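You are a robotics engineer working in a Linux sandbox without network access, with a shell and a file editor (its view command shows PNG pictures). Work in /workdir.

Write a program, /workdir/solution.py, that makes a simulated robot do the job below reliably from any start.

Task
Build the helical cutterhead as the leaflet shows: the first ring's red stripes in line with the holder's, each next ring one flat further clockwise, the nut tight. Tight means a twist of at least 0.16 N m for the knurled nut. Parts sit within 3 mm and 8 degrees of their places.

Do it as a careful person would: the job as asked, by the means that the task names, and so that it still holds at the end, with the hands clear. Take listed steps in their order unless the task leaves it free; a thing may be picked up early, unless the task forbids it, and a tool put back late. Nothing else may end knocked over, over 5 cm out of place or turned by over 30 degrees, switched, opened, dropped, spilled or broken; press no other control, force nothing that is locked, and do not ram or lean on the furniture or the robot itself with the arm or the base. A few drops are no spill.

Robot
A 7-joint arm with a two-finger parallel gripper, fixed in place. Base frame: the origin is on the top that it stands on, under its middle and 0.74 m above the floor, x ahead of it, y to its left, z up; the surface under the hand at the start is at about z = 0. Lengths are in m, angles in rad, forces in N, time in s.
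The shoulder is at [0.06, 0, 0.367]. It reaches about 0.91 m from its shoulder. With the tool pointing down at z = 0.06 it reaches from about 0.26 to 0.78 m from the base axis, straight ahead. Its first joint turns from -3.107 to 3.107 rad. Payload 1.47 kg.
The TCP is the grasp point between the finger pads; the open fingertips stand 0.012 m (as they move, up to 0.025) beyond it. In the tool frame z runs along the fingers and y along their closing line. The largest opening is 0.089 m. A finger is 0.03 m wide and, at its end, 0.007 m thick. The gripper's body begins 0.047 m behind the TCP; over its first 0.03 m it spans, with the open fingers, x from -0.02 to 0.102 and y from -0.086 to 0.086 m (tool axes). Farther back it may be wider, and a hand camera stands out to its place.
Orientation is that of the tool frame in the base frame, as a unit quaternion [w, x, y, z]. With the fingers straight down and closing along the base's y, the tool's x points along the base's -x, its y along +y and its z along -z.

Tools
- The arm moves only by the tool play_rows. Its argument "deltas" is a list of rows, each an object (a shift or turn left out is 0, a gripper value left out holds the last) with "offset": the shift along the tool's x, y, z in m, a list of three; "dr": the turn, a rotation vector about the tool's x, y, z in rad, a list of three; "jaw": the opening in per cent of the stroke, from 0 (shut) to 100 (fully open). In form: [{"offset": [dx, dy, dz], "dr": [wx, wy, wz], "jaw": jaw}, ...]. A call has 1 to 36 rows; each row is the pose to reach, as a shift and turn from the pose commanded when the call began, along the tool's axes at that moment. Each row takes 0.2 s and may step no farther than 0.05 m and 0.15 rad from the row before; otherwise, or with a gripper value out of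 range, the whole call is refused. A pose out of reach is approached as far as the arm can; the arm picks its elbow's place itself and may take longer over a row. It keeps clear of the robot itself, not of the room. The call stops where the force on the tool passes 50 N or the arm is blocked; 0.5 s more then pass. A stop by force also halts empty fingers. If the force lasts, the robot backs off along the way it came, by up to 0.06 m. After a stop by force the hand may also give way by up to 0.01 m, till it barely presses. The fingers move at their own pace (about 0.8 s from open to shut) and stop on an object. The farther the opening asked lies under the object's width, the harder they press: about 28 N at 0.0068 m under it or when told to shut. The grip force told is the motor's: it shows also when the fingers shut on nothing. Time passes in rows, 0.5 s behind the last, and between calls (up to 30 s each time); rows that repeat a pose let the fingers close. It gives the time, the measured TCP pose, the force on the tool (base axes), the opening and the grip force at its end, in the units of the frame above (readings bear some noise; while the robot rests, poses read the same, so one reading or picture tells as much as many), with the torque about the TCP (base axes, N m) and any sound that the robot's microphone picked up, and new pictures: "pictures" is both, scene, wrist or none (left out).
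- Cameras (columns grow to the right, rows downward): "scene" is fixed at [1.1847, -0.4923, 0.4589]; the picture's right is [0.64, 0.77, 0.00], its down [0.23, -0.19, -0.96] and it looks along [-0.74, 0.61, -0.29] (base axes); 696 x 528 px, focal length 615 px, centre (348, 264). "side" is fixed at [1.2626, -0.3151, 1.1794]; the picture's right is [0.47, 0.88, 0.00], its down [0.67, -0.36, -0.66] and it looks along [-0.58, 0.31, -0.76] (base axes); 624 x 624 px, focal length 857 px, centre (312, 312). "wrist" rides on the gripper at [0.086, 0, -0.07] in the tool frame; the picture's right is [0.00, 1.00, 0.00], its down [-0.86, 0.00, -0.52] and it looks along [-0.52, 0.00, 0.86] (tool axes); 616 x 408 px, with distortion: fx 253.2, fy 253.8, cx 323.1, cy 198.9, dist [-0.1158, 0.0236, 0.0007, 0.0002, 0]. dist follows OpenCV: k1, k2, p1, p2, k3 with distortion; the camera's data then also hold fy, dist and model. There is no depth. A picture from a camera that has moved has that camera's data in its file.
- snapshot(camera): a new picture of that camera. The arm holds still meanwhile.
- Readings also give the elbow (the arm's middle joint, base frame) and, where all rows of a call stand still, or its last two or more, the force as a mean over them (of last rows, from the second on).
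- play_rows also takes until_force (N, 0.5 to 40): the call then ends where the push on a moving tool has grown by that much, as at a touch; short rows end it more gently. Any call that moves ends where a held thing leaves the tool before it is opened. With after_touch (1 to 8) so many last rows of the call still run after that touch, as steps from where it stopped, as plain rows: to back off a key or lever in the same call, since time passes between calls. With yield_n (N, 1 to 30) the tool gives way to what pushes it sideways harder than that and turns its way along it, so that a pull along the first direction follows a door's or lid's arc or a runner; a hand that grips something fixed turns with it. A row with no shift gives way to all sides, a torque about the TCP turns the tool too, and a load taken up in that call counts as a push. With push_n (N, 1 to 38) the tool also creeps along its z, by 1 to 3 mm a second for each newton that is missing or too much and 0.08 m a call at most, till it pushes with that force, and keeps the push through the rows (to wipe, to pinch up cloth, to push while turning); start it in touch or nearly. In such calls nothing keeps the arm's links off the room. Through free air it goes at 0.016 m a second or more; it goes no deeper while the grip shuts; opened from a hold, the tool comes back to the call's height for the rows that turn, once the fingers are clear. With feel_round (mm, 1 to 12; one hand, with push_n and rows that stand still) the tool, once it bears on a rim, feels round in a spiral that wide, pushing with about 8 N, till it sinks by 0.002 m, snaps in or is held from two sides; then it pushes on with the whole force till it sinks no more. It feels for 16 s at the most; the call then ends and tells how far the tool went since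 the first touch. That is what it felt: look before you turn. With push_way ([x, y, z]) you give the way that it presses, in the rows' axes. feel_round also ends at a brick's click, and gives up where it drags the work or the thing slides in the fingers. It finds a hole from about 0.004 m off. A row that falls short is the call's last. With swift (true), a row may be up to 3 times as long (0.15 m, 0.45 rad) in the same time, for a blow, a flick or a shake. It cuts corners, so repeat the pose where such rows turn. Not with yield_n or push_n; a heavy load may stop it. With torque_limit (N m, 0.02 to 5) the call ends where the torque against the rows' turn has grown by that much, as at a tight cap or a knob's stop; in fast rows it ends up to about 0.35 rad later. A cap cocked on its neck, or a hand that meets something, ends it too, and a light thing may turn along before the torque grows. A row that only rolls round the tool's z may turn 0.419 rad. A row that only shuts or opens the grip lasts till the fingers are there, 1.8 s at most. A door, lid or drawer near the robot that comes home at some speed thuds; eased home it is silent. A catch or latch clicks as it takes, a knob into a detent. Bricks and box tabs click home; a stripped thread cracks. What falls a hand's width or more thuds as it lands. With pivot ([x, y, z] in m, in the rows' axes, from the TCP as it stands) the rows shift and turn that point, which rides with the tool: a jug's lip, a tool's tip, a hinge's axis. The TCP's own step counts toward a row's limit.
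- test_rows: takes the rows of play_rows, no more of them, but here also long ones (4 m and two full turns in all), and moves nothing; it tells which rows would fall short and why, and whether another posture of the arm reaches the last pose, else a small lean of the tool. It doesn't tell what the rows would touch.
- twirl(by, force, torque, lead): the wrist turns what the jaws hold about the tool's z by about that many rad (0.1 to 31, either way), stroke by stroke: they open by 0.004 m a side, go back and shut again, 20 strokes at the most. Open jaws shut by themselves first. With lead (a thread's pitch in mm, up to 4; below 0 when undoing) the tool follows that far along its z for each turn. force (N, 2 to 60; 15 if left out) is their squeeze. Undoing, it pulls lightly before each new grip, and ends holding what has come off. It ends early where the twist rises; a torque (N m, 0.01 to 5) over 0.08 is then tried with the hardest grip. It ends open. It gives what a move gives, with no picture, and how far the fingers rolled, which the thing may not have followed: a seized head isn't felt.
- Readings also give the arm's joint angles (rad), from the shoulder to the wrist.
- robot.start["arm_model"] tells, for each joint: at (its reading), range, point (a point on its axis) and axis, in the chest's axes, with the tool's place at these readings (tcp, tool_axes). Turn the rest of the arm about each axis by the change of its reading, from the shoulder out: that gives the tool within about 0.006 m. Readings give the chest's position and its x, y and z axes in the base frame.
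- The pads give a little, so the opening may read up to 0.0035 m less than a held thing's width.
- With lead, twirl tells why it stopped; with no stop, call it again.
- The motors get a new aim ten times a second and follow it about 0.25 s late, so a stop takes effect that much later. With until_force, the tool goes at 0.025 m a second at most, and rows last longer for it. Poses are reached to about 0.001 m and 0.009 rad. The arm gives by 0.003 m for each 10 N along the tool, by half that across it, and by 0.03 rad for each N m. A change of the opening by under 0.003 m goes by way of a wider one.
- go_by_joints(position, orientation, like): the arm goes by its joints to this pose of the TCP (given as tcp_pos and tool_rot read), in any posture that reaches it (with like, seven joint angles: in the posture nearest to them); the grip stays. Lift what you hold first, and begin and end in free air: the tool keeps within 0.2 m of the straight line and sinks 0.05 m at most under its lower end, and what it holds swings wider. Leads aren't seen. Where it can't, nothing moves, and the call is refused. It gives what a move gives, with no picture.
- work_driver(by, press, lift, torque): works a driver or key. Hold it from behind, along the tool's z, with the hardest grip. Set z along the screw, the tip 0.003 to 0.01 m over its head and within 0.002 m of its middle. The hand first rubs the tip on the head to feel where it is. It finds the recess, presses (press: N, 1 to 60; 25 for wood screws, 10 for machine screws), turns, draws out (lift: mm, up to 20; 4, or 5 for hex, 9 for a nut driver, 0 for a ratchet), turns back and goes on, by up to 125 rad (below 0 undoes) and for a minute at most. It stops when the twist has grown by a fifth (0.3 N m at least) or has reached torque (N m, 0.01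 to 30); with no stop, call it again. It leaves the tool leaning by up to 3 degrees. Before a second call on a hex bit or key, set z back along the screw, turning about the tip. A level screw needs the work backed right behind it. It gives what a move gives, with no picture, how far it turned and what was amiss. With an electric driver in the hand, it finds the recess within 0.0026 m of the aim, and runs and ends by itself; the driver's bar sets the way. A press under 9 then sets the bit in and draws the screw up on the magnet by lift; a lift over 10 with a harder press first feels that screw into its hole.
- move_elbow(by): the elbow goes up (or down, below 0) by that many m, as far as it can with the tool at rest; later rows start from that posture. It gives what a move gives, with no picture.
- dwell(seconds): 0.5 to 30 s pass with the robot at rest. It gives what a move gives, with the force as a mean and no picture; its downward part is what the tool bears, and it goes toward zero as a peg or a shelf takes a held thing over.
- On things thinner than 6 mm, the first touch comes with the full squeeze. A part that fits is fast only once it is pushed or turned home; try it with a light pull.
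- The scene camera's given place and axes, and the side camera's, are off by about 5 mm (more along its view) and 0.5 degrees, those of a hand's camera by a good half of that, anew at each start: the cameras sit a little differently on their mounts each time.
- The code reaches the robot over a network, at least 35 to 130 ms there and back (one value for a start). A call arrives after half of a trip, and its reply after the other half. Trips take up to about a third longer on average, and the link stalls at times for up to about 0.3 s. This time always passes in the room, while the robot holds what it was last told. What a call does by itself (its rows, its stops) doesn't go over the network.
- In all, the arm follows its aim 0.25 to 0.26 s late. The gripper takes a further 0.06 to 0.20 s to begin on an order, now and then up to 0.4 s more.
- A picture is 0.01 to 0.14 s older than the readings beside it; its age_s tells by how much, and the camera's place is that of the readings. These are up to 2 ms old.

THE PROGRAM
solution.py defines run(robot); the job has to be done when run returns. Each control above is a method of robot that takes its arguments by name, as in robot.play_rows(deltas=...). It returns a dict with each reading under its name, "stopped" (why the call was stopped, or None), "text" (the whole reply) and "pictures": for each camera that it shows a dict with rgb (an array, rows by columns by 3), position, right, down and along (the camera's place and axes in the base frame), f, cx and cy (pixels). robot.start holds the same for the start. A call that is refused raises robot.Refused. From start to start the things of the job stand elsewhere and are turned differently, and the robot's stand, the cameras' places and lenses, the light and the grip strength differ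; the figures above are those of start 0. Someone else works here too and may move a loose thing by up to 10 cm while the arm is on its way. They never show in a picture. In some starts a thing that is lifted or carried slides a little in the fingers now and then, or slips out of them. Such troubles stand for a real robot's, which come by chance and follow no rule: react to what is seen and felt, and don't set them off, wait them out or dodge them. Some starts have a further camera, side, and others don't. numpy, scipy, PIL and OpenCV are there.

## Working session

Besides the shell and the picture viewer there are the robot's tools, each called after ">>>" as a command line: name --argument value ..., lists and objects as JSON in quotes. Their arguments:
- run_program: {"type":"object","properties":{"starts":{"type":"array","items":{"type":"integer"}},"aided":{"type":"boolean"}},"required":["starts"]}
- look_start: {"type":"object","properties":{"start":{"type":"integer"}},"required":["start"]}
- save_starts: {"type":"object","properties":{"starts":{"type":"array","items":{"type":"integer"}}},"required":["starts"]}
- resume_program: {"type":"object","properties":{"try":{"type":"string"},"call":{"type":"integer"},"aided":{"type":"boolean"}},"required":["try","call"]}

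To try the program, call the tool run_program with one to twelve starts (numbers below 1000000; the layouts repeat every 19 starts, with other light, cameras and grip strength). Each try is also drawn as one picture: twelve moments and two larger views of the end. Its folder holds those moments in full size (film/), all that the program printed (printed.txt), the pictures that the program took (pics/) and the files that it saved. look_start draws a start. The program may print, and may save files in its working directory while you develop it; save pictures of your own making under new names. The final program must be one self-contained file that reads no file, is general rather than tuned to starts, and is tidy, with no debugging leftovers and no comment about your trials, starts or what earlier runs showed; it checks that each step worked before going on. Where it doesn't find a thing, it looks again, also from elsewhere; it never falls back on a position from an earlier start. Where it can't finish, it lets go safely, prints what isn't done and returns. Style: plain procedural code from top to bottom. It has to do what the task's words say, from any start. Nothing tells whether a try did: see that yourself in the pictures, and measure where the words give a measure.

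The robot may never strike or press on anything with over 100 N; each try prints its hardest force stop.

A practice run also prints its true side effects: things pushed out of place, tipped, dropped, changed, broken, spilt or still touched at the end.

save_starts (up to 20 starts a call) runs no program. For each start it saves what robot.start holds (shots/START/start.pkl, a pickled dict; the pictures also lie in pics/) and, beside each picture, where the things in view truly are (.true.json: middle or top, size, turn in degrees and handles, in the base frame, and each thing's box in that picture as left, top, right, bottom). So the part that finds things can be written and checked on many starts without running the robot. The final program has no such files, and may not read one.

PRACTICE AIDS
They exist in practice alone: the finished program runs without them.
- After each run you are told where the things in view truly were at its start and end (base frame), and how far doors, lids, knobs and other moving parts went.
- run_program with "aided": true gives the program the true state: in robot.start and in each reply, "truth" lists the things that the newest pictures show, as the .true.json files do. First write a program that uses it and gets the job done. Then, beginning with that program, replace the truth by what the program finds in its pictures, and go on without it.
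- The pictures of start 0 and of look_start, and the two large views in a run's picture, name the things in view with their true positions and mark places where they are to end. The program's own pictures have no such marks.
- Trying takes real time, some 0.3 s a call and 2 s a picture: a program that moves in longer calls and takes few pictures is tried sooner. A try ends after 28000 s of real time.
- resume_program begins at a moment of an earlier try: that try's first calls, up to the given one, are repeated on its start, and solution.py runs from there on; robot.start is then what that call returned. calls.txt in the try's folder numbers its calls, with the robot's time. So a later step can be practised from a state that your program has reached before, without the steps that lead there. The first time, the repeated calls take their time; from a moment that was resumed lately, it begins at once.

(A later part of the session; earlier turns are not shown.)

```bash
cd /workdir && cat src/a_head.py src/b_const.py src/c_geom.py src/f_move.py
```

```text
"""Builds the helical cutterhead: seven rings, collar, bearing, housing, pulley, nut.

Everything is found with the hand camera. A pose of the hand is the array
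(x, y, z, heading, lean): the TCP, the direction in which the camera stands out,
and the swing of the fingers towards that side, about their closing line.
A thing's place is the middle of its foot.
"""
import itertools
import math
from collections import namedtuple
from types import SimpleNamespace

import cv2
import numpy as np
from scipy import ndimage
from scipy.optimize import least_squares
from scipy.spatial.transform import Rotation

# The robot.
SHOULDER = np.array([0.06, 0.0, 0.367])
UPPER_ARM, FOREARM = 0.298, 0.351
ELBOW_ROOM = 0.19               # between the elbow and the wall
ARM_REACH = 0.646               # from the shoulder to the wrist
ARM_FOLD = 0.16                 # any nearer, the elbow is at its stop and swings out sideways
STROKE = 0.0889
EYE = np.array([0.086, 0.0, -0.07])
BODY = [((-0.028, -0.048, -0.075), (0.028, 0.048, -0.047)),     # boxes in the tool frame: the palm,
        ((-0.038, -0.047, -0.290), (0.038, 0.047, -0.075)),     # the body and the wrist,
        ((-0.060, -0.022, -0.135), (-0.038, 0.022, -0.075)),    # the block on the back,
        ((-0.014, -0.060, -0.180), (0.014, -0.047, -0.150)),    # the plug,
        ((0.038, -0.022, -0.135), (0.114, 0.022, -0.059))]      # the camera
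TRAVEL = 0.32                   # the TCP's height on its ways, over shaft and leaflet
HOVER = 0.045                   # over a grip, for the last look

# The parts. A part is gripped with the fingertips this far (lift) over its foot.
RING, COLLAR, BEARING = "cutter ring", "end collar", "ball bearing"
HOUSING, PULLEY, NUT = "bearing housing", "drive pulley", "knurled nut"
PERIODS = {RING: math.pi, HOUSING: math.pi / 3, PULLEY: 2 * math.pi}    # marked parts look alike after this turn
Size = namedtuple("Size", "radius height bore lift")
SIZES = {
    RING: Size(0.0260, 0.0150, 0.0115, 0.002),
    COLLAR: Size(0.0218, 0.0100, 0.0092, 0.001),
    BEARING: Size(0.0173, 0.0100, 0.0088, 0.001),
    HOUSING: Size(0.0260, 0.0125, 0.0120, 0.001),
    PULLEY: Size(0.0250, 0.0240, 0.0083, 0.005),
    NUT: Size(0.0147, 0.0130, 0.0053, 0.001),
}
PULLEY_HUB = 0.006

# The leaflet's steps: the part, the height of its seat, and its turn against the holder.
Step = namedtuple("Step", "kind seat turn")
STEPS = [Step(RING, 0.030 + 0.015 * k, -k * math.pi / 3) for k in range(7)] + [
    Step(COLLAR, 0.135, None), Step(BEARING, 0.145, None), Step(HOUSING, 0.145, 0.0),
    Step(PULLEY, 0.155, 0.0), Step(NUT, 0.179, None)]

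# The holder, in its own frame: x along the plate, y along its stripes, towards the leaflet.
PLATE = np.array([0.064, 0.047, 0.016])
SCREWS = np.array([[x, y, 0.016] for x in (-0.052, 0.052) for y in (-0.035, 0.035)])
STRIPES = np.array([[0.0, y, 0.0167] for y in (-0.036, 0.036)])
THREAD_START, SHAFT_TOP = 0.189, 0.195
PALM_CLEAR, OVERLOOK = 0.150, 0.240     # the TCP's heights on the shaft's axis: the lowest, and for a look
NUT_TWIST = 0.25

# The leaflet, from the middle of its lower edge: half its width, the place of its upper edge, its depth.
LEAFLET_HALF, LEAFLET_TOP, LEAFLET_DEPTH = 0.21, np.array([0.0, 0.145, 0.265]), 0.2

job = SimpleNamespace()         # all that is known and changes during a run


class Setback(Exception):
    """A step didn't go as it should."""


# ---------------------------------------------------------------- geometry

def wrap(angle, period=2 * math.pi):
    return (angle + period / 2) % period - period / 2


def unit(angle):
    return np.array([math.cos(angle), math.sin(angle), 0.0])


def up(height):
    return np.array([0.0, 0.0, height])


def spin(angle):
    c, s = math.cos(angle), math.sin(angle)
    return np.array([[c, -s, 0], [s, c, 0], [0, 0, 1]])


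def turned(vector):
    return Rotation.from_rotvec(vector).as_matrix()


def yaw_of(axes):
    return math.atan2(axes[1, 0], axes[0, 0])


def apart(a, b):
    """Level distance between points."""
    return np.hypot(a[..., 0] - b[..., 0], a[..., 1] - b[..., 1])


def bearing_of(point):
    return math.atan2(point[1] - SHOULDER[1], point[0] - SHOULDER[0])


def corners(low, high):
    return np.array(list(itertools.product(*zip(low, high))))


def cylinder(radius, height):
    return np.array([radius * unit(k * math.pi / 6) + up(z) for k in range(12) for z in (0, height)])


def middle_of(thing):
    return thing.place + thing.axes[:, 2] * SIZES[thing.kind].height / 2


def half_height(kind, tilt):
    """How far a tilted part reaches under and over its middle."""
    return SIZES[kind].radius * np.abs(np.sin(tilt)) + SIZES[kind].height / 2 * np.abs(np.cos(tilt))


def tilt_of(axes):
    return math.acos(np.clip(axes[2, 2], -1, 1))


def hand_axes(pose):
    return spin(pose[3]) @ np.diag([1.0, -1.0, -1.0]) @ turned([0.0, pose[4], 0.0])


def hand_pose(point, heading, lean=0.0):
    """The heading is kept within half a turn of the arm's bearing, as the last joint is."""
    bearing = bearing_of(point)
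    return np.array([*point, bearing + wrap(heading - bearing), lean])


def raised(pose, height):
    return pose + [0.0, 0.0, height, 0.0, 0.0]


def fingertip(opening):
    """How far the fingertips stand beyond the TCP; the fingers swing on links."""
    return math.sqrt(0.055 ** 2 - (opening / 2 - 0.009) ** 2) - 0.030


def finger_boxes(opening):
    """Boxes round the tip, the pad and the links of each finger, in the tool frame."""
    half, tip = opening / 2, fingertip(opening)
    one = [((-0.015, half, tip - 0.012), (0.015, half + 0.008, tip)),
           ((-0.015, half, tip - 0.040), (0.015, half + 0.015, tip - 0.012)),
           ((-0.020, half, -0.077), (0.020, half + 0.042, tip - 0.040))]
    return [np.array(box) * [1, side, 1] for side in (-1, 1) for box in one]


# ---------------------------------------------------------------- pictures

def picture_of(reply):
    """The hand camera's picture in a reply, with the tool's pose and the part that the hand doesn't hide."""
    shot = reply["pictures"]["wrist"]
    picture = SimpleNamespace(image=shot["rgb"].astype(np.float32), lens=shot, tcp=np.array(reply["tcp_pos"]),
                              tool=camera_axes(shot) @ job.drawn_eye_axes.T)
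    picture.free = np.ones(picture.image.shape[:2], np.uint8)
    for box in finger_boxes(reply["grip_width"]) + [((-0.04, -0.09, -0.06), (0.026, 0.09, -0.047))]:
        hide(picture, picture.tcp + corners(*box) @ picture.tool.T)
    picture.free = cv2.erode(picture.free, np.ones((17, 17)), borderValue=0)
    return picture


def hide(picture, body):
    cv2.fillConvexPoly(picture.free, cv2.convexHull(project(picture, body).astype(np.int32)), 0)


def camera_axes(shot):
    return Rotation.from_matrix(np.column_stack([shot["right"], shot["down"], shot["along"]])).as_matrix()


def camera_place(picture):
    return picture.tcp + picture.tool @ job.eye


def project(picture, points):
    """Pixels of points in the base frame; far outside for those that the lens can't see."""
    local = (points - camera_place(picture)) @ (picture.tool @ job.eye_axes)
    depth = np.maximum(local[..., 2], 1e-3)
    x, y = local[..., 0] / depth, local[..., 1] / depth
    lens = picture.lens
    k1, k2, p1, p2, k3 = lens.get("dist", np.zeros(5))
    rr = np.minimum(x * x + y * y, 4.0)
    gain = 1 + rr * (k1 + rr * (k2 + rr * k3))
    u = x * gain + 2 * p1 * x * y + p2 * (rr + 2 * x * x)
    v = y * gain + 2 * p2 * x * y + p1 * (rr + 2 * y * y)
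    return np.clip(np.stack([u * lens["f"] + lens["cx"], v * lens.get("fy", lens["f"]) + lens["cy"]], -1), -1e4, 1e4)


def sample(picture, points):
    """Colours at a 2-D array of points, and which of them are in sight."""
    pixels = project(picture, points).astype(np.float32)
    colours = cv2.remap(picture.image, pixels, None, cv2.INTER_LINEAR, borderMode=cv2.BORDER_REPLICATE)
    return colours, cv2.remap(picture.free, pixels, None, cv2.INTER_NEAREST) > 0


def level_grid(centre, height, half, cell):
    """A level square of points; columns run along x and rows along y."""
    steps = np.arange(-round(half / cell), round(half / cell) + 1) * cell
    x, y = np.meshgrid(centre[0] + steps, centre[1] + steps)
    return np.dstack([x, y, np.full_like(x, height)])


def brightness(colours):
    return np.log(colours.mean(axis=-1) + 8)


def tint(colours):
    """Two colour values that shadows leave alone: towards green, and from blue towards red."""
    red, green, blue = np.moveaxis(np.log(colours + 6), -1, 0)
    return np.stack([green - (red + blue) / 2, (red - blue) / 2], axis=-1)


def shades(colours):
    return np.dstack([brightness(colours), 3 * tint(colours)])


def redness(colours):
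    return np.log(colours[..., 0] + 6) - np.log(colours[..., 1] + 6)


# ---------------------------------------------------------------- room for the hand

def wrist_of(pose):
    fingers = hand_axes(pose)[:, 2]
    back = pose[:3] - 0.247 * fingers
    outward = back - SHOULDER - (back - SHOULDER) @ fingers * fingers
    return back - 0.076 * outward / np.linalg.norm(outward)


def elbow_of(pose):
    """Where the elbow is when it stands as high as it can."""
    wrist = wrist_of(pose)
    span = np.linalg.norm(wrist - SHOULDER)
    bend = math.acos(np.clip((UPPER_ARM ** 2 + span ** 2 - FOREARM ** 2) / (2 * UPPER_ARM * span), -1, 1))
    slope = math.asin((wrist - SHOULDER)[2] / span) + bend
    return SHOULDER + UPPER_ARM * (math.cos(slope) * unit(bearing_of(wrist)) + up(math.sin(slope)))


def wall_distance(points):
    """How far the points keep from the space behind the leaflet."""
    if job.leaflet is None:
        return math.inf
    return LEAFLET_DEPTH - np.max((points - job.leaflet) @ unit(job.leaflet_yaw + math.pi / 2))


def within_reach(pose, margin=0.0):
    flange = pose[:3] - 0.17 * hand_axes(pose)[:, 2]
    return (ARM_FOLD < np.linalg.norm(wrist_of(pose) - SHOULDER) < ARM_REACH - margin
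            and apart(flange, SHOULDER) > 0.165 + 4 * margin
            and wall_distance(elbow_of(pose)) > ELBOW_ROOM + margin
            and abs(pose[3] - bearing_of(pose)) < (2.7 if pose[4] == 0 else 2.2 if pose[4] < 0.8 else 0.35))


def hull(opening):
    """Points all over the fingers, and all over the gripper's body and its camera, in the tool frame."""
    def fill(low, high, spacing):
        counts = np.ceil(np.abs(np.subtract(high, low)) / spacing).astype(int) + 1
        return np.array(list(itertools.product(*map(np.linspace, low, high, counts))))
    return (np.vstack([fill(low, high, 0.011) for low, high in finger_boxes(opening)]),
            np.vstack([fill(low, high, 0.02) for low, high in BODY]))


def box_distance(points, half_x, half_y, top):
    return np.maximum(np.maximum(np.abs(points[:, 0]) - half_x, np.abs(points[:, 1]) - half_y), points[:, 2] - top)


def post_distance(points, centre, radius, top):
    return np.maximum(apart(points, centre) - radius, points[:, 2] - top)


def room_distance(points, things):
    """How near the points come to the holder, the leaflet, the space behind it, and the things."""
    distances = [box_distance((points - job.holder) @ spin(job.holder_yaw), *PLATE),
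                 post_distance(points, job.holder, 0.027, job.stack),
                 post_distance(points, job.holder, 0.013, SHAFT_TOP)]
    if job.leaflet is not None:
        local = (points - job.leaflet) @ spin(job.leaflet_yaw)
        face = np.cross([1, 0, 0], LEAFLET_TOP) / np.linalg.norm(LEAFLET_TOP)
        distances.append(np.maximum(local @ face, box_distance(local, LEAFLET_HALF, 1, LEAFLET_TOP[2])) - 0.005)
    distances += [post_distance(points, thing.place, SIZES[thing.kind].radius + 0.001, SIZES[thing.kind].height + 0.002)
                  for thing in things]
    return min(wall_distance(points), *(distance.min() for distance in distances))


def stand_distance(points):
    """How near the points come to the zones round the robot's foot, the plate that overhangs it, column and pole."""
    plate = np.maximum(box_distance(points - [0.0025, 0.0475, 0], 0.1375, 0.1825, 0.115), 0.055 - points[:, 2])
    posts = [((0.0, 0.0), 0.125, 0.1), (SHOULDER, 0.07, 0.45), ((-0.08, 0.16), 0.035, 1.5)]
    return min(plate.min(), *(post_distance(points, np.array(at), radius, top).min() for at, radius, top in posts))


def clearance(poses, shape, things):
    """The least gap that the hand and the forearm leave at these poses."""
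    fingers = np.vstack([pose[:3] + shape[0] @ hand_axes(pose).T for pose in poses])
    body = np.vstack([pose[:3] + shape[1] @ hand_axes(pose).T for pose in poses])
    forearm = np.vstack([np.linspace(wrist_of(pose), SHOULDER + up(0.15), 16)[:9] for pose in poses])
    hand = np.vstack([fingers, body])
    near = [thing for thing in things if apart(thing.place, poses[0]) < 0.2]
    return min(room_distance(hand, near), stand_distance(hand), body[:, 2].min() - 0.005,
               room_distance(forearm, []) - 0.055)


# ---------------------------------------------------------------- moving

def note(reply):
    job.reply, job.tcp = reply, np.array(reply["tcp_pos"])
    job.tool = Rotation.from_quat(np.roll(reply["tool_rot"], -1)).as_matrix()
    return reply


def rows_for(poses, opening=None):
    """Rows count from the pose last commanded, which is kept in job.aim and job.aim_axes."""
    grip = {} if opening is None else {"jaw": 100 * min(opening / STROKE, 1.0)}
    rows = [np.array([(pose[:3] - job.aim) @ job.aim_axes,
                      Rotation.from_matrix(job.aim_axes.T @ hand_axes(pose)).as_rotvec()]) for pose in poses]
    count = math.ceil(max(np.linalg.norm(rows[0], axis=1) / [0.048, 0.145]))
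    bridge = [rows[0] * k / count for k in range(1, count)]
    return [{"offset": shift.tolist(), "dr": turn.tolist(), **grip} for shift, turn in bridge + rows]


def adopt():
    """Takes the measured pose for the commanded one, after a call that the robot steered itself."""
    job.aim, job.aim_axes, job.adrift = job.tcp, job.tool, True
    heading = math.atan2(job.tool[0, 1], -job.tool[1, 1])
    lean = math.atan2(job.tool[:, 2] @ unit(heading), -job.tool[2, 2])
    job.pose = hand_pose(job.tcp, heading, 0.05 * round(lean / 0.05))


def play(poses, opening=None, **options):
    """Plays one row for each pose; false if a touch ended a descent early."""
    reply = note(job.robot.play_rows(deltas=rows_for(poses, opening), **options))
    goal, stop = poses[-1], reply["stopped"] or ""
    job.dev("track", goal)
    twist = Rotation.from_matrix(job.tool.T @ hand_axes(goal)).magnitude()
    if "on the row's line" in stop:
        way = goal - job.pose
        goal = job.pose + way * ((job.tcp - job.pose[:3]) @ way[:3]) / max(way[:3] @ way[:3], 1e-9)
    elif stop or "out of reach" in reply["text"] or np.linalg.norm(job.tcp - goal[:3]) > 0.012 or twist > 0.08:
        adopt()
        raise Setback(stop or "a pose was out of reach")
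    job.pose, job.aim, job.aim_axes = goal, goal[:3], hand_axes(goal)
    return not stop


def line(start, end, stride=0.04):
    count = math.ceil(max(np.linalg.norm((end - start)[:3]) / stride, np.linalg.norm((end - start)[3:]) / 0.12, 1))
    return list(np.linspace(start, end, count + 1)[1:])


def above(pose, height=HOVER):
    """The pose this much higher; beside the robot's overhanging plate, it is drawn back along the fingers."""
    slant = math.tan(pose[4]) if stand_distance(pose[None, :3]) < 0.06 else 0.0
    return raised(pose, height) - [*(height * slant * unit(pose[3])), 0, 0]


def gate(pose):
    """The pose at travelling height from which the hand comes down to this one."""
    over = raised(pose, max(TRAVEL - pose[2], 0))
    outward = np.array([*unit(bearing_of(pose)), 0, 0])
    for shift in sorted(np.arange(-0.3, 0.3, 0.01), key=abs):
        moved = over + shift * outward
        unfolded = apart(pose, SHOULDER) + shift > 0.2 and np.linalg.norm(wrist_of(moved) - SHOULDER) > 0.21
        if unfolded and within_reach(moved, 0.02):
            return moved
    return over


def sweep(start, end):
    """Poses on a way that is nearly straight but keeps off the robot's column and leaves room for the elbow."""
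    ends = np.array([[bearing_of(p), apart(p, SHOULDER), *p[2:]] for p in (start, end)])
    bow = (1 - math.cos((ends[1, 0] - ends[0, 0]) / 2)) * ends[:, 1].mean()
    for count in itertools.count(1):
        poses = []
        for share in np.linspace(0, 1, count + 1):
            bearing, radius, *rest = ends[0] + share * (ends[1] - ends[0])
            radius = max(radius - 4 * share * (1 - share) * bow, min(0.3 + 0.2 * max(rest[-1], 0), radius))
            poses.append(np.array([*(SHOULDER + radius * unit(bearing))[:2], *rest]))
        if all(len(line(a, b)) == 1 for a, b in zip(poses, poses[1:])):
            poses[1:-1] = map(gate, poses[1:-1])
            return [pose for a, b in zip(poses, poses[1:]) for pose in line(a, b)]


def way_clearance(pose, shape):
    """The least gap on the way down to a pose; none if the arm can't follow that way."""
    way = [pose] + line(pose, gate(pose), 0.05)
    return clearance(way, shape, []) if all(map(within_reach, way)) else 0.0


def follow(poses, opening=None):
    """Where the elbow could swing against the wall, it is checked every few rows and raised if it strays that way."""
    count = 22 if wall_distance(SHOULDER) > UPPER_ARM + 0.12 else 4
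    for first in range(0, len(poses), count):
        play(poses[first:first + count], opening)
        if wall_distance(job.reply["elbow"]) < min(ELBOW_ROOM + 0.04, wall_distance(elbow_of(job.pose)) - 0.02):
            note(job.robot.move_elbow(by=0.3))
            job.dev("elbow off the wall %s" % job.reply["joint angles"])


def move(pose, opening=None):
    follow(line(job.pose, pose), opening)


def jump(pose):
    """Goes by the joints, elbow up, which also sets the commanded pose anew; by rows if the joints find no way."""
    bearing = bearing_of(pose)
    turn = np.roll(Rotation.from_matrix(hand_axes(pose)).as_quat(), 1)
    try:
        reply = note(job.robot.go_by_joints(position=pose[:3].tolist(), orientation=turn.tolist(),
                                            like=[bearing, 0.0, 0.0, 1.9, 0.0, 1.2, bearing - pose[3]]))
    except job.robot.Refused:
        move(pose)
        return
    job.pose, job.aim, job.aim_axes, job.adrift = pose, pose[:3], hand_axes(pose), False
    if reply["stopped"]:
        adopt()
        raise Setback(reply["stopped"])


def untangle():
    """Sets the posture anew, high over the bench, if the shoulder or the wrist has rolled over."""
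    joints = job.reply["joint angles"]
    if abs(joints[2]) < 1.5 and abs(joints[4]) < 2.0:
        return
    job.dev("tangled %s" % joints)
    start, bearing = gate(job.pose), bearing_of(job.pose)
    high = np.array([*(SHOULDER + 0.42 * unit(bearing))[:2], 0.42, bearing, 0.3])
    try:
        follow(line(job.pose, start) + sweep(start, high))
    except Setback:
        if job.tcp[2] < SHAFT_TOP:
            raise
    jump(high)
    job.dev("untangled %s" % job.reply["joint angles"])


def travel(pose, opening=None):
    """Up, across and down to a pose; an elbow that has wandered to the side is raised on the way."""
    untangle()
    start, end = gate(job.pose), gate(pose)
    follow(line(job.pose, start) + sweep(start, end), opening)
    if abs((job.reply["elbow"] - SHOULDER) @ unit(bearing_of(wrist_of(end)) + math.pi / 2)) > 0.06:
        job.dev("elbow %s" % job.reply["joint angles"])
        note(job.robot.move_elbow(by=0.3))
        job.dev("elbow %s %s" % (job.reply["joint angles"], job.reply["text"].split("\n")[-1]))
    if job.adrift:
        jump(end)
    if not np.allclose(end, pose):
        move(pose)


def rise(height):
    """Goes up, if the TCP is under this height."""
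    move(above(job.pose, max(height - job.pose[2], 0)))


def rows_in_reach(poses):
    return "fall short" not in job.robot.test_rows(deltas=rows_for(poses))["text"]


def back_off():
    """If the way up is barred, takes a short step to where the hand has most room."""
    if rows_in_reach(line(job.pose, gate(job.pose))):
        return
    shape = hull(job.reply["grip_width"])
    steps = [above(job.pose)] + [raised(job.pose, 0.005) + [*(0.03 * unit(k * math.pi / 4)), 0, 0] for k in range(8)]
    for pose in sorted(steps, key=lambda pose: -clearance([pose], shape, job.things))[:3]:
        if rows_in_reach([pose]):
            move(pose)
            return


def lower(pose, force):
    """Goes down to a pose; false if the hand feels this force before."""
    return play(line(job.pose, pose, 0.005), until_force=force)


def set_fingers(opening):
    play([job.pose], opening)
    return job.reply["grip_width"]


def look():
    play([job.pose], pictures="wrist")
    return picture_of(job.reply)


def pictures_from(poses):
    pictures = []
    for pose in poses:
        try:
            travel(pose, STROKE)
            pictures.append(look())
        except Setback as setback:
            print(f"A view is left out: {setback}.")
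    return pictures


def lookout(point):
    """A pose at travelling height from which the camera looks down on a point."""
    bearing, distance = bearing_of(point), apart(point, SHOULDER)
    for radius in np.arange(np.clip(distance - 0.06, 0.27, 0.6), 0.605, 0.01):
        lean = min(math.atan2(distance - radius - 0.086, 0.39) + 0.33, 0.75)
        pose = np.array([*(SHOULDER + radius * unit(bearing))[:2], TRAVEL, bearing, lean])
        if wall_distance(elbow_of(pose)) > ELBOW_ROOM + 0.02:
            break
    return pose


def can_look_at(point):
    return (apart(point, SHOULDER) < 1.0 and abs(bearing_of(point)) < 2.3
            and clearance([lookout(point)], hull(STROKE), []) > 0)


def look_at(point):
    travel(lookout(point), STROKE)
    picture = look()
    survey(picture)
    return picture


def viewpoint(point, side, height):
    """A pose from which the camera looks at a point obliquely, from this side and height."""
    eye = point + 0.6 * height * unit(side) + up(height)
    heading = bearing_of(eye)
    lean = 0.3 + math.atan2((point - eye) @ unit(heading), height)
    return hand_pose(eye - hand_axes([0, 0, 0, heading, lean]) @ EYE, heading, lean)


def look_round(point):
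    """Pictures of a place from all sides that the hand can get to, each from as near as it can, and from above."""
    pictures, shape = [], hull(STROKE)
    for side in bearing_of(point) + np.array([0.8, 2.4, -2.4, -0.8]):
        poses = [pose for pose in (viewpoint(point, side, height) for height in (0.2, 0.26, 0.33, 0.42))
                 if within_reach(pose, 0.01) and way_clearance(pose, shape) > 0.012]
        pictures += pictures_from(poses[:1])
    return pictures + [look_at(point)]
```

```bash
cd /workdir && cat src/g_start.py src/h_pick.py src/i_build.py
```

```text
# ---------------------------------------------------------------- getting one's bearings

def begin(robot):
    job.robot, job.stack, job.leaflet, job.things, job.held = robot, STEPS[0].seat, None, [], None
    job.map = level_grid(SHOULDER, 0.012, 0.95, 0.01)
    job.bare, job.mapped = np.zeros((2, *job.map.shape[:2]), bool)
    note(robot.start)
    job.drawn_eye_axes = job.tool.T @ camera_axes(robot.start["pictures"]["wrist"])
    job.eye, job.eye_axes = EYE, job.drawn_eye_axes
    job.trouble = job.tcp
    adopt()


def find_holder():
    found = spot_holder(picture_of(job.robot.start))
    first = bearing_of(job.holder if found else job.tcp)
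    jump(np.array([*(SHOULDER + 0.35 * unit(first))[:2], 0.4, first, 0.3]))
    if found and spot_holder(look()):
        return
    for distance, swing in itertools.product((0.42, 0.65), (0, 0.7, -0.7, 1.4, -1.4)):
        travel(raised(lookout(SHOULDER + distance * unit(first + swing)), 0.08))
        if spot_holder(look()):
            return
    raise Setback("the holder wasn't found")


def mark_pixel(picture, centre, red):
    """The middle of a screw or a stripe near this point, if it is seen whole."""
    grid = level_grid(centre, centre[2], 0.014 if red else 0.009, 0.00025)
    colours, seen = sample(picture, grid)
    values = colours[..., 0] - colours[..., 1] if red else -colours.mean(axis=-1)
    ground, peak = np.percentile(values, (50, 96))
    labels = ndimage.label(ndimage.binary_fill_holes(values > (ground + peak) / 2))[0]
    blob = labels == labels[len(grid) // 2, len(grid) // 2]
    area = blob.sum() * 0.25 ** 2
    whole = seen[blob].all() and blob[1:-1, 1:-1].sum() == blob.sum()
    if whole and peak - ground > 25 and (130 < area < 190 if red else 50 < area < 95):
        return project(picture, grid[blob].mean(axis=0))
    return None


def calibrate(pictures):
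    """Fits the camera's mount and the holder's pose to the plate's marks; tells how many marks agree."""
    marks, sights = np.vstack([SCREWS, STRIPES]), []
    for picture in pictures:
        _, place, yaw = match_plate(picture, job.holder, 0.02, 0.001, job.holder_yaw + np.arange(-4, 5) * 0.02)
        for index, mark in enumerate(marks):
            pixel = mark_pixel(picture, place + spin(yaw) @ mark, index >= len(SCREWS))
            if pixel is not None:
                sights.append((picture, mark, pixel))

    def misses(values):
        job.eye, job.eye_axes = EYE + values[:3], job.drawn_eye_axes @ turned(values[3:6])
        job.holder, job.holder_yaw = values[6:9], values[9]
        expected = [0.2 * values[:3] / 0.004, 0.2 * values[3:6] / 0.007, 0.2 * values[8:9] / 0.002]
        return np.concatenate(expected + [project(picture, on_holder(mark)) - pixel for picture, mark, pixel in sights])

    guess = np.array([0, 0, 0, 0, 0, 0, *job.holder, job.holder_yaw])
    left = misses(least_squares(misses, guess, loss="soft_l1", f_scale=0.3, x_scale=0.001).x)
    job.dev("calibrated %d %.2f" % (len(sights), left[7:].std()))
    return (np.abs(left[7:].reshape(-1, 2)).max(axis=1) < 1).sum()


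def look_round_holder(views):
    """Pictures from those of the views (heading, lean, forward, aside, height) that the hand can take."""
    poses = []
    for turn, lean, forward, aside, height in views:
        heading = bearing_of(job.holder) + turn
        poses.append(hand_pose(job.holder + spin(heading) @ [forward, aside, height], heading, lean))
    return pictures_from(pose for pose in poses if within_reach(pose, 0.01)
                         and (pose[2] - job.holder[2] > SHAFT_TOP + 0.1 or clearance([pose], hull(STROKE), []) > 0.012))


def measure_bench():
    """Finds the holder and the leaflet, and calibrates the camera on the holder: from high up, then from close by."""
    find_holder()
    high = look_round_holder([(0, 0.3, -0.03, 0.18, TRAVEL), (0, 0.3, -0.03, -0.18, TRAVEL), (0, 0.5, 0, 0, 0.4),
                              (1.6, 0.2, 0, 0, TRAVEL), (-1.6, 0.2, 0, 0, TRAVEL)])
    calibrate(high)
    if not spot_leaflet(high):
        sides = [look_at(on_holder(np.array([0, y, 0]))) for y in (-0.18, 0.18)]
        if not spot_leaflet(high + sides):
            raise Setback("the leaflet wasn't found")
    low = look_round_holder([(-1.9, 0, 0, 0, 0.18), (-1.9, -0.6, 0.06, 0, 0.2), (0, 0, 0, 0, 0.18),
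                             (1.9, -0.6, 0.06, 0, 0.2), (1.9, 0, 0, 0, 0.18)])
    if calibrate(high + low) < 12:
        raise Setback("the holder couldn't be measured")
    for picture in high:
        survey(picture)


# ---------------------------------------------------------------- picking up

LEANS = np.arange(-5, 6) * 0.15
DRAG = 0.04


def opening_for(kind):
    return 2 * SIZES[kind].radius + 0.011


def grip_pose(thing, heading, lean):
    """A leaning hand holds the part nearer to the pads' lower corner."""
    size = SIZES[thing.kind]
    along = -0.012 * np.clip(lean / 0.6, -1, 1)
    contact = middle_of(thing) + up(size.lift - size.height / 2 + (0.015 - abs(along)) * abs(math.sin(lean)))
    offset = hand_axes([0, 0, 0, heading, lean]) @ [along, 0, fingertip(2 * size.radius)]
    return hand_pose(contact - offset, heading, lean)


def besides(thing):
    return [other for other in job.things if other is not thing]


def feasible(thing, poses, shut=False):
    """Those of the poses at a part that are in reach and leave room all the way down, the best first."""
    shape, rated = hull(0.0 if shut else opening_for(thing.kind)), []
    for pose in poses:
        if within_reach(pose) and within_reach(above(pose)):
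            gap = clearance([pose, above(pose, HOVER / 2)], shape, besides(thing))
            if gap > 0.002:
                gap = min(gap, way_clearance(above(pose), shape))
            if gap > 0.002:
                rated.append((3 * abs(pose[4]) + 0.1 * abs(pose[3] - bearing_of(pose)) - min(gap, 0.012) / 0.012, pose))
    return [pose for _, pose in sorted(rated, key=lambda item: item[0])]


def plan_grips(thing, headings, leans):
    return feasible(thing, [grip_pose(thing, heading, lean) for heading in headings for lean in leans])


def square_grips(thing):
    """Grips from straight above with which the part can go on the shaft; a ring is taken by its cutters' flats."""
    yaw = yaw_of(thing.axes)
    headings = yaw + np.arange(0, 2 * math.pi, math.pi / 2 if thing.kind == RING else math.pi / 18)
    if thing.kind == PULLEY:
        headings = headings[np.abs(wrap(headings - yaw + job.holder_yaw - bearing_of(job.holder))) < 2.4]
    return plan_grips(thing, headings, [0.0])


def leaning_grips(thing):
    return plan_grips(thing, bearing_of(thing.place) + np.arange(-12, 13) * math.pi / 18, LEANS)


def come_over(grips, opening):
    """Brings the hand over the first of the grips that the arm can really go down to."""
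    for _ in range(8):
        if not grips:
            break
        pose = grips[0]
        travel(gate(pose), opening)
        if rows_in_reach(line(job.pose, above(pose)) + [pose]):
            move(above(pose))
            return pose
        grips = [other for other in grips if other[4] != pose[4] or abs(other[3] - pose[3]) > 0.8]
    return None


def in_hand(picture, thing):
    return SimpleNamespace(kind=thing.kind, place=(thing.place - picture.tcp) @ picture.tool,
                           axes=picture.tool.T @ thing.axes)


def held_at(tcp, tool):
    return SimpleNamespace(kind=job.held.kind, place=tcp + tool @ job.held.place, axes=tool @ job.held.axes)


def pick(thing, grips):
    """Takes hold of a part with one of the grips; false if the arm reaches none of them."""
    size, job.trouble = SIZES[thing.kind], thing.place
    pose = come_over(grips, opening_for(thing.kind))
    if pose is None:
        return False
    seen = locate(look(), thing.kind, thing.place)
    job.dev("pre", seen)
    job.things = besides(thing)
    if seen is None or apart(seen.place, thing.place) > 0.006:
        raise Setback(f"the {thing.kind} isn't where it was seen")
    turn = wrap(yaw_of(seen.axes) - yaw_of(thing.axes), math.pi / 2) if thing.kind == RING else 0.0
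    pose = grip_pose(seen, pose[3] + turn, pose[4])
    move(above(pose, 0.035))
    if not lower(pose, 8) and job.pose[2] > pose[2] + 0.002:
        raise Setback(f"a finger met something beside the {thing.kind}")
    width = set_fingers(0.0)
    picture = look()
    seen = fit(picture, seen, [0.004, 0.004, 0, 0, 0, 0.15 if thing.kind in PERIODS else 0])
    job.dev("grip", seen)
    if not -0.005 < width - 2 * size.radius < 0.004:
        raise Setback(f"the fingers didn't close on the {thing.kind}")
    job.held = in_hand(picture, seen)
    move(above(job.pose))
    return True


def close_on(part, grip):
    """Goes down to a grip, or to a touch, and closes on a part whose pose is known."""
    lower(grip, 8)
    set_fingers(0.0)
    job.held = in_hand(job, part)
    if not holding():
        raise Setback(f"the fingers didn't close on the {part.kind}")


def free_spots(near, lean):
    """Places with bare bench all round that the hand reaches well, with this lean and from above; the nearest first."""
    radius = apart(job.map, SHOULDER)
    room = np.minimum(ndimage.distance_transform_edt(job.bare) * 0.01, 0.08)
    good = (room > 0.045) & (radius > 0.28 + 0.2 * max(lean, 0)) & (radius < 0.62) & (apart(job.map, job.holder) > 0.14)
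    spots = job.map[good] * [1, 1, 0] + up(job.holder[2])
    return spots[np.argsort(apart(spots, near) - 15 * room[good])]


def setting_pose(spot, heading, lean):
    """The hand's pose at which the held part, or a fingertip, touches the bench at this spot."""
    axes = hand_axes([0, 0, 0, heading, lean])
    part = held_at(np.zeros(3), axes)
    middle = middle_of(part)
    tips = (corners(*finger_boxes(2 * SIZES[part.kind].radius)[0]) @ axes[2]).min()
    lowest = min(middle[2] - half_height(part.kind, tilt_of(part.axes)), tips)
    return hand_pose(spot - [*middle[:2], lowest], heading, lean)


def put_down(lean):
    """Sets the held part down on a free spot, with this lean of the hand."""
    spots = free_spots(job.tcp, lean)
    while len(spots):
        spot, spots = spots[0], spots[apart(spots, spots[0]) > 0.05]
        if any(apart(other.place, spot) < 0.085 for other in job.things):
            continue
        headings = bearing_of(spot) + np.arange(-6, 7) * 0.3
        pose = come_over(feasible(job.held, [setting_pose(spot, heading, lean) for heading in headings]), None)
        if pose is None:
            continue
        lower(above(pose, -0.004), 4)
        if job.pose[2] < pose[2] + 0.008:
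            let_go()
            job.trouble = spot
            move(above(pose))
            return spot
        move(above(pose))
    raise Setback(f"there is no free place for the {job.held.kind}")


def pressing_pose(thing, heading, lean):
    """The shut fingertips, or their lower corner, on the middle of a part's top."""
    top = middle_of(thing) + up(half_height(thing.kind, tilt_of(thing.axes)))
    offset = hand_axes([0, 0, 0, heading, lean]) @ [-0.015 * np.sign(lean), 0, fingertip(0.0)]
    return hand_pose(top - offset, heading, lean)


def drags(thing):
    """Shifts along which a part meets nothing, each with the poses that can drag it; first those towards free bench."""
    headings = bearing_of(thing.place) + np.arange(-12, 13) * math.pi / 18
    poses = feasible(thing, [pressing_pose(thing, heading, lean) for heading in headings for lean in LEANS], shut=True)
    body, spots = body_of(thing), free_spots(thing.place, 0.0)
    gap = min(room_distance(body, besides(thing)), 0.002) - 0.001
    shifts = [DRAG * unit(k * math.pi / 12) for k in range(24)]
    for shift in sorted(shifts, key=lambda shift: apart(spots, thing.place + shift).min(initial=1.0)):
        if all(room_distance(body + share * shift, besides(thing)) > gap for share in (0.25, 0.5, 0.75, 1.0)):
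            yield shift, [pose for pose in poses
                          if all(feasible(thing, [pose + [*share * shift, 0, 0]], shut=True) for share in (0.5, 1.0))]


def drag(thing):
    """Moves a part that no grip fits, by pressing lightly on its top; gives its new place."""
    for shift, poses in drags(thing):
        pose = come_over(poses, 0.0)
        if pose is not None:
            lower(above(pose, -0.012), 3)
            move(raised(job.pose, -0.002))
            follow(line(job.pose, job.pose + [*shift, 0, 0], 0.004))
            rise(pose[2] + HOVER)
            job.things, job.trouble = besides(thing), thing.place + shift
            job.dev("dragged %s by %s lean %.2f" % (thing.place * 1000, shift * 1000, pose[4]))
            return job.trouble
    raise Setback(f"the {thing.kind} can't be reached")


def holding():
    return job.held is not None and job.reply["grip_width"] > 2 * SIZES[job.held.kind].radius - 0.006


def let_go():
    set_fingers(opening_for(job.held.kind))
    job.held = None


# ---------------------------------------------------------------- setting up a part that has fallen badly

def find_stray(kind, places):
    """Looks round the places in turn until it is sure of a part of this kind; else gives the best match."""
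    strays = []
    while places and not any(stray.score > 0.67 for stray in strays):
        place, places = places[0], [other for other in places if apart(other, places[0]) > 0.04]
        if can_look_at(place):
            strays += filter(None, [spot_stray(look_round(place), kind, place)])
            job.dev("looked %s %s" % (place * 1000, [round(stray.score, 2) for stray in strays]))
    return max(strays, key=lambda stray: stray.score, default=None)


def righting(stray, grip):
    """The lean that brings a part, held with this grip, nearest to upright, and the tilt that is then left."""
    top = stray.axes[:, 2]
    tilt = math.pi if top[2] < -0.9 else math.atan2(top @ unit(grip[3]), top[2])
    lean = np.clip(grip[4] + tilt, -0.6, 0.97)
    return lean, abs(grip[4] + tilt - lean)


def righting_grips(stray):
    """Grips across a part whose closing line is level; first those after which it can fall upright."""
    headings = yaw_of(stray.axes) + np.arange(0, 2 * math.pi, math.pi / 12 if abs(stray.axes[2, 2]) > 0.98 else math.pi)
    poses = [grip_pose(stray, heading, lean) for heading in headings for lean in LEANS]
    for height in (0.003, 0.006, 0.009):
        grips = feasible(stray, [raised(pose, height) for pose in poses])
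        if grips:
            return sorted(grips, key=lambda grip: max(round(righting(stray, grip)[1], 1), 0.6))
    return []


def stand_up(stray, top):
    """Stands a part on a free spot, with the face up that now points to top. To turn over, it goes on edge first."""
    for _ in range(6):
        if stray is None:
            return
        job.dev("stray", stray)
        kind, middle = stray.kind, middle_of(stray)
        stray = posed(kind, middle, stray.axes[:, 2] * np.sign(stray.axes[:, 2] @ top), stray.score)
        job.things = [thing for thing in job.things if apart(thing.place, middle) > 0.02]
        job.tried.append(middle)
        grip = come_over(righting_grips(stray), opening_for(kind))
        if grip is None:
            spot = drag(stray)
        else:
            close_on(stray, grip)
            move(above(job.pose))
            travel(lookout(job.tcp))
            held, spot = job.held, put_down(righting(stray, grip)[0])
            top = job.tool @ held.axes[:, 2]
        look_at(spot)
        if any(thing.score > 0.8 and apart(thing.place, spot) < 0.06 for thing in known(kind)):
            return
        stray = find_stray(kind, suspects()[:3])
        if stray is not None and abs(stray.axes[2, 2]) > 0.9:
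            top = up(-1)


# ---------------------------------------------------------------- fetching

def search(kind):
    """Looks over the bench, outwards from the holder, until a part of this kind is known; false if none is."""
    places = [on_holder(np.array([x, y, 0.0])) for y in (0.0, -0.24, 0.2) for x in (0.0, 0.26, -0.26, 0.52, -0.52)]
    for place in sorted(filter(can_look_at, places), key=lambda place: apart(place, job.holder)):
        if not known(kind):
            look_at(place)
    return bool(known(kind))


def known(kind):
    return [thing for thing in job.things if thing.kind == kind]


def choose(kind):
    """The part to take next: one that has room for the fingers, and near the shaft before that grows thick."""
    things = sorted(known(kind), key=lambda thing: apart(thing.place, job.holder))
    if not things:
        raise Setback(f"no {kind} was found")
    return next((thing for thing in things if square_grips(thing)), things[0])


def fetch(kind):
    """Ends with a part of this kind held from straight above; one that can't be taken so is first stood up or moved."""
    job.misses += 1
    if job.misses % 3 == 0 or not search(kind):
        stand_up(find_stray(kind, suspects()[:12]), up(1))
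    place = choose(kind).place
    for _ in range(4):
        look_at(place)
        thing = min(known(kind), key=lambda thing: apart(thing.place, place), default=None)
        if thing is None or apart(thing.place, place) > 0.12:
            raise Setback(f"the {kind} isn't where it was seen")
        job.dev("hover", thing)
        if pick(thing, square_grips(thing)):
            return
        place = put_down(job.pose[4]) if pick(thing, leaning_grips(thing)) else drag(thing)
    raise Setback(f"the {kind} can't be taken from above")


# ---------------------------------------------------------------- building

def over_shaft(step, height):
    """The hand's pose that holds the part on the shaft's axis, turned as the step asks, its foot at this height."""
    heading = bearing_of(job.holder)
    if step.turn is not None:
        ahead = yaw_of(hand_axes(np.zeros(5)) @ job.held.axes)
        heading += wrap(job.holder_yaw + step.turn - ahead - heading, PERIODS[step.kind])
    offset = hand_axes([0, 0, 0, heading, 0]) @ job.held.place
    return hand_pose(job.holder + up(height) - offset, heading)


def foot_height():
    return held_at(job.tcp, job.tool).place[2] - job.holder[2]


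def check_hold():
    """Measures anew how the part sits in the fingers; it may have slid towards their tips."""
    picture = look()
    if not holding():
        raise Setback(f"the {job.held.kind} has slipped out of the fingers")
    turn = 0.1 if job.held.kind in PERIODS else 0
    seen = fit(picture, held_at(picture.tcp, picture.tool), [0, 0.001, 0.009, 0, 0, turn], picture.tool)
    job.dev("held", seen)
    job.held = in_hand(picture, seen)


def push_down(deepest):
    """Lowers the held part; at each touch it presses lightly and gives way to the side force of the chamfer."""
    play([job.pose] * 2)
    weight, stalls = np.array(job.reply["mean force"]), 0
    while stalls < 3 and not lower(raised(job.pose, deepest - job.pose[2]), 6):
        before = job.tcp[2]
        follow(line(job.pose, raised(job.pose, max(deepest - job.pose[2], -0.004)), 0.001))
        play([job.pose] * 2)
        push = job.reply["mean force"] - weight
        job.dev("press %.4f push %s" % (job.tcp[2] - deepest, push))
        if job.pose[2] < deepest + 0.0005 and np.hypot(*push[:2]) < 2.5:
            return
        move(np.array([*(job.pose[:2] + np.clip(0.0003 * push[:2], -0.001, 0.001)), job.tcp[2], *job.pose[3:]]))
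        stalls += job.tcp[2] > before - 0.002


def slide_on(step):
    """Carries the held part over the shaft and lowers it: to its seat or the thread, or as far as the palm allows."""
    goal = THREAD_START if step.kind == NUT else step.seat
    travel(over_shaft(step, SHAFT_TOP + 0.02))
    for _ in range(3):
        rise(over_shaft(step, SHAFT_TOP + 0.02)[2])
        check_hold()
        move(over_shaft(step, SHAFT_TOP + 0.016))
        deepest = max(over_shaft(step, goal - 0.002)[2], job.holder[2] + PALM_CLEAR)
        push_down(deepest)
        job.dev("down %.4f %.4f" % (foot_height() - goal, job.tcp[2] - deepest))
        if job.tcp[2] < deepest + 0.005:
            return
    if foot_height() > SHAFT_TOP - 0.012:
        raise Setback(f"the {step.kind} doesn't go on the shaft")


def try_thread():
    """The nut must bear on the thread. Upside down, which doesn't show, it slides past it; then it is turned over."""
    if play(line(job.pose, raised(job.pose, -0.005), 0.001), until_force=3):
        rise(OVERLOOK)
        stand_up(posed(NUT, put_down(0.0) + up(SIZES[NUT].height / 2), up(1), 1.0), up(-1))
        raise Setback("the nut didn't take the thread")
    job.dev("thread %.4f" % (foot_height() - THREAD_START))


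def tighten():
    """Runs the nut down until the twist rises, and tries it once more. The fingertips keep off the pulley."""
    tight = 0
    for _ in range(8):
        reply = note(job.robot.twirl(by=12, force=15, torque=NUT_TWIST, lead=1.5))
        adopt()
        job.dev("twirl %s %s" % (reply["fingers rolled"], reply["stopped"]))
        tight = tight + 1 if "twist" in (reply["stopped"] or "") else 0
        if tight == 2:
            return
        height = STEPS[-1].seat + 0.006 + fingertip(2 * SIZES[NUT].radius)
        move(np.array([*(job.holder + up(height)), *job.pose[3:]]))
    raise Setback("the nut doesn't get tight")


def on_shaft(step):
    """Looks from over the shaft for the step's part: on its seat, higher up, or None."""
    size, axes = SIZES[step.kind], spin(job.holder_yaw + (step.turn or 0.0))
    heading = bearing_of(job.holder) + wrap(yaw_of(axes) - bearing_of(job.holder), math.pi)
    rise(OVERLOOK)
    move(hand_pose(job.holder + up(OVERLOOK), heading if step.kind in (RING, PULLEY) else job.pose[3]))
    picture = look()
    ahead, aside, _ = (outline(step.kind)[:, :2] @ axes[:, :2].T @ picture.tool).T
    shown = (np.hypot(ahead, aside) > size.bore + 0.002) & ((ahead > 0) | (np.abs(aside) > 0.013))
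    guesses = [SimpleNamespace(kind=step.kind, place=job.holder + up(height), axes=axes)
               for height in np.arange(step.seat, SHAFT_TOP, 0.005)]
    spans = [0, 0, 0.004, 0, 0, 0 if step.turn is None else 0.2]
    part = max((fit(picture, guess, spans, shown=shown) for guess in guesses), key=lambda part: part.score)
    job.dev("seat", part)
    kind, yaw = recognise(picture, part.place + up(size.height))
    striped = kind == RING and abs(wrap(yaw - yaw_of(part.axes), math.pi)) < 0.25
    return part if part.score > 0.57 and (striped or step.kind != RING) else None


def seated(step, part):
    return (part is not None and abs(part.place[2] - job.holder[2] - step.seat) < 0.003
            and (step.turn is None or abs(wrap(yaw_of(part.axes) - job.holder_yaw - step.turn)) < math.radians(7)))


def take_on_shaft(part):
    """Takes hold of a part that has stayed on the shaft."""
    size = SIZES[part.kind]
    pose = grip_pose(part, job.pose[3], 0.0)
    pose[2] = max(pose[2] + 0.002, job.holder[2] + PALM_CLEAR)
    if pose[2] - fingertip(2 * size.radius) > part.place[2] + size.height - 0.004:
        raise Setback(f"the {part.kind} hangs too low on the shaft to be gripped")
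    set_fingers(opening_for(part.kind))
    close_on(part, raised(job.pose, pose[2] - job.pose[2]))


def at_shaft():
    return apart(job.tcp, job.holder) < 0.02


def free_hand():
    """Gets the hand empty and off the work. A part that is on the shaft stays there; another is set down."""
    if holding() and not (at_shaft() and foot_height() < THREAD_START + 0.001):
        put_down(job.pose[4])
        return
    job.held = None
    set_fingers(max(job.reply["grip_width"] + 0.008, opening_for(RING) if at_shaft() else 0.04))
    rise(OVERLOOK if at_shaft() else 0.08)


def recover(step):
    """Frees the hand after a setback and looks where it was; gives the step's part if that is on the shaft."""
    if job.held is not None and not holding():
        job.trouble, job.misses = job.tcp, 0
    if not at_shaft():
        back_off()
    free_hand()
    part = on_shaft(step) if at_shaft() else None
    if part is None:
        look_at(job.tcp)
    return part


def mount(step):
    """Fits the step's part; after a setback it goes on from what it then sees."""
    job.misses, job.tried = 0, []
    for attempt in range(16):
        try:
            part = recover(step) if attempt else None
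            if part is None:
                fetch(step.kind)
                slide_on(step)
                if step.kind == NUT:
                    try_thread()
            elif step.kind == NUT:
                take_on_shaft(part)
            elif seated(step, part):
                return
            else:
                take_on_shaft(part)
                rise(OVERLOOK)
                slide_on(step)
            if step.kind == NUT:
                tighten()
            let_go()
            if seated(step, on_shaft(step)):
                return
            raise Setback(f"the {step.kind} isn't seen on its seat")
        except Setback as setback:
            print(f"Setback: {setback}.")
            job.dev("setback")
    raise Setback(f"the {step.kind} couldn't be fitted")


def run(robot):
    begin(robot)
    done = 0
    try:
        measure_bench()
        job.dev("bench")
        for step in STEPS:
            mount(step)
            job.stack, done = step.seat + SIZES[step.kind].height, done + 1
        print("The cutterhead is built.")
    except (Setback, robot.Refused) as setback:
        print(f"Stopped: {setback}. Not done: {', '.join(step.kind for step in STEPS[done:])}.")
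    try:
        free_hand()
        move(gate(job.pose))
    except (Setback, robot.Refused) as setback:
        print(f"The hand isn't clear of the work: {setback}.")
```

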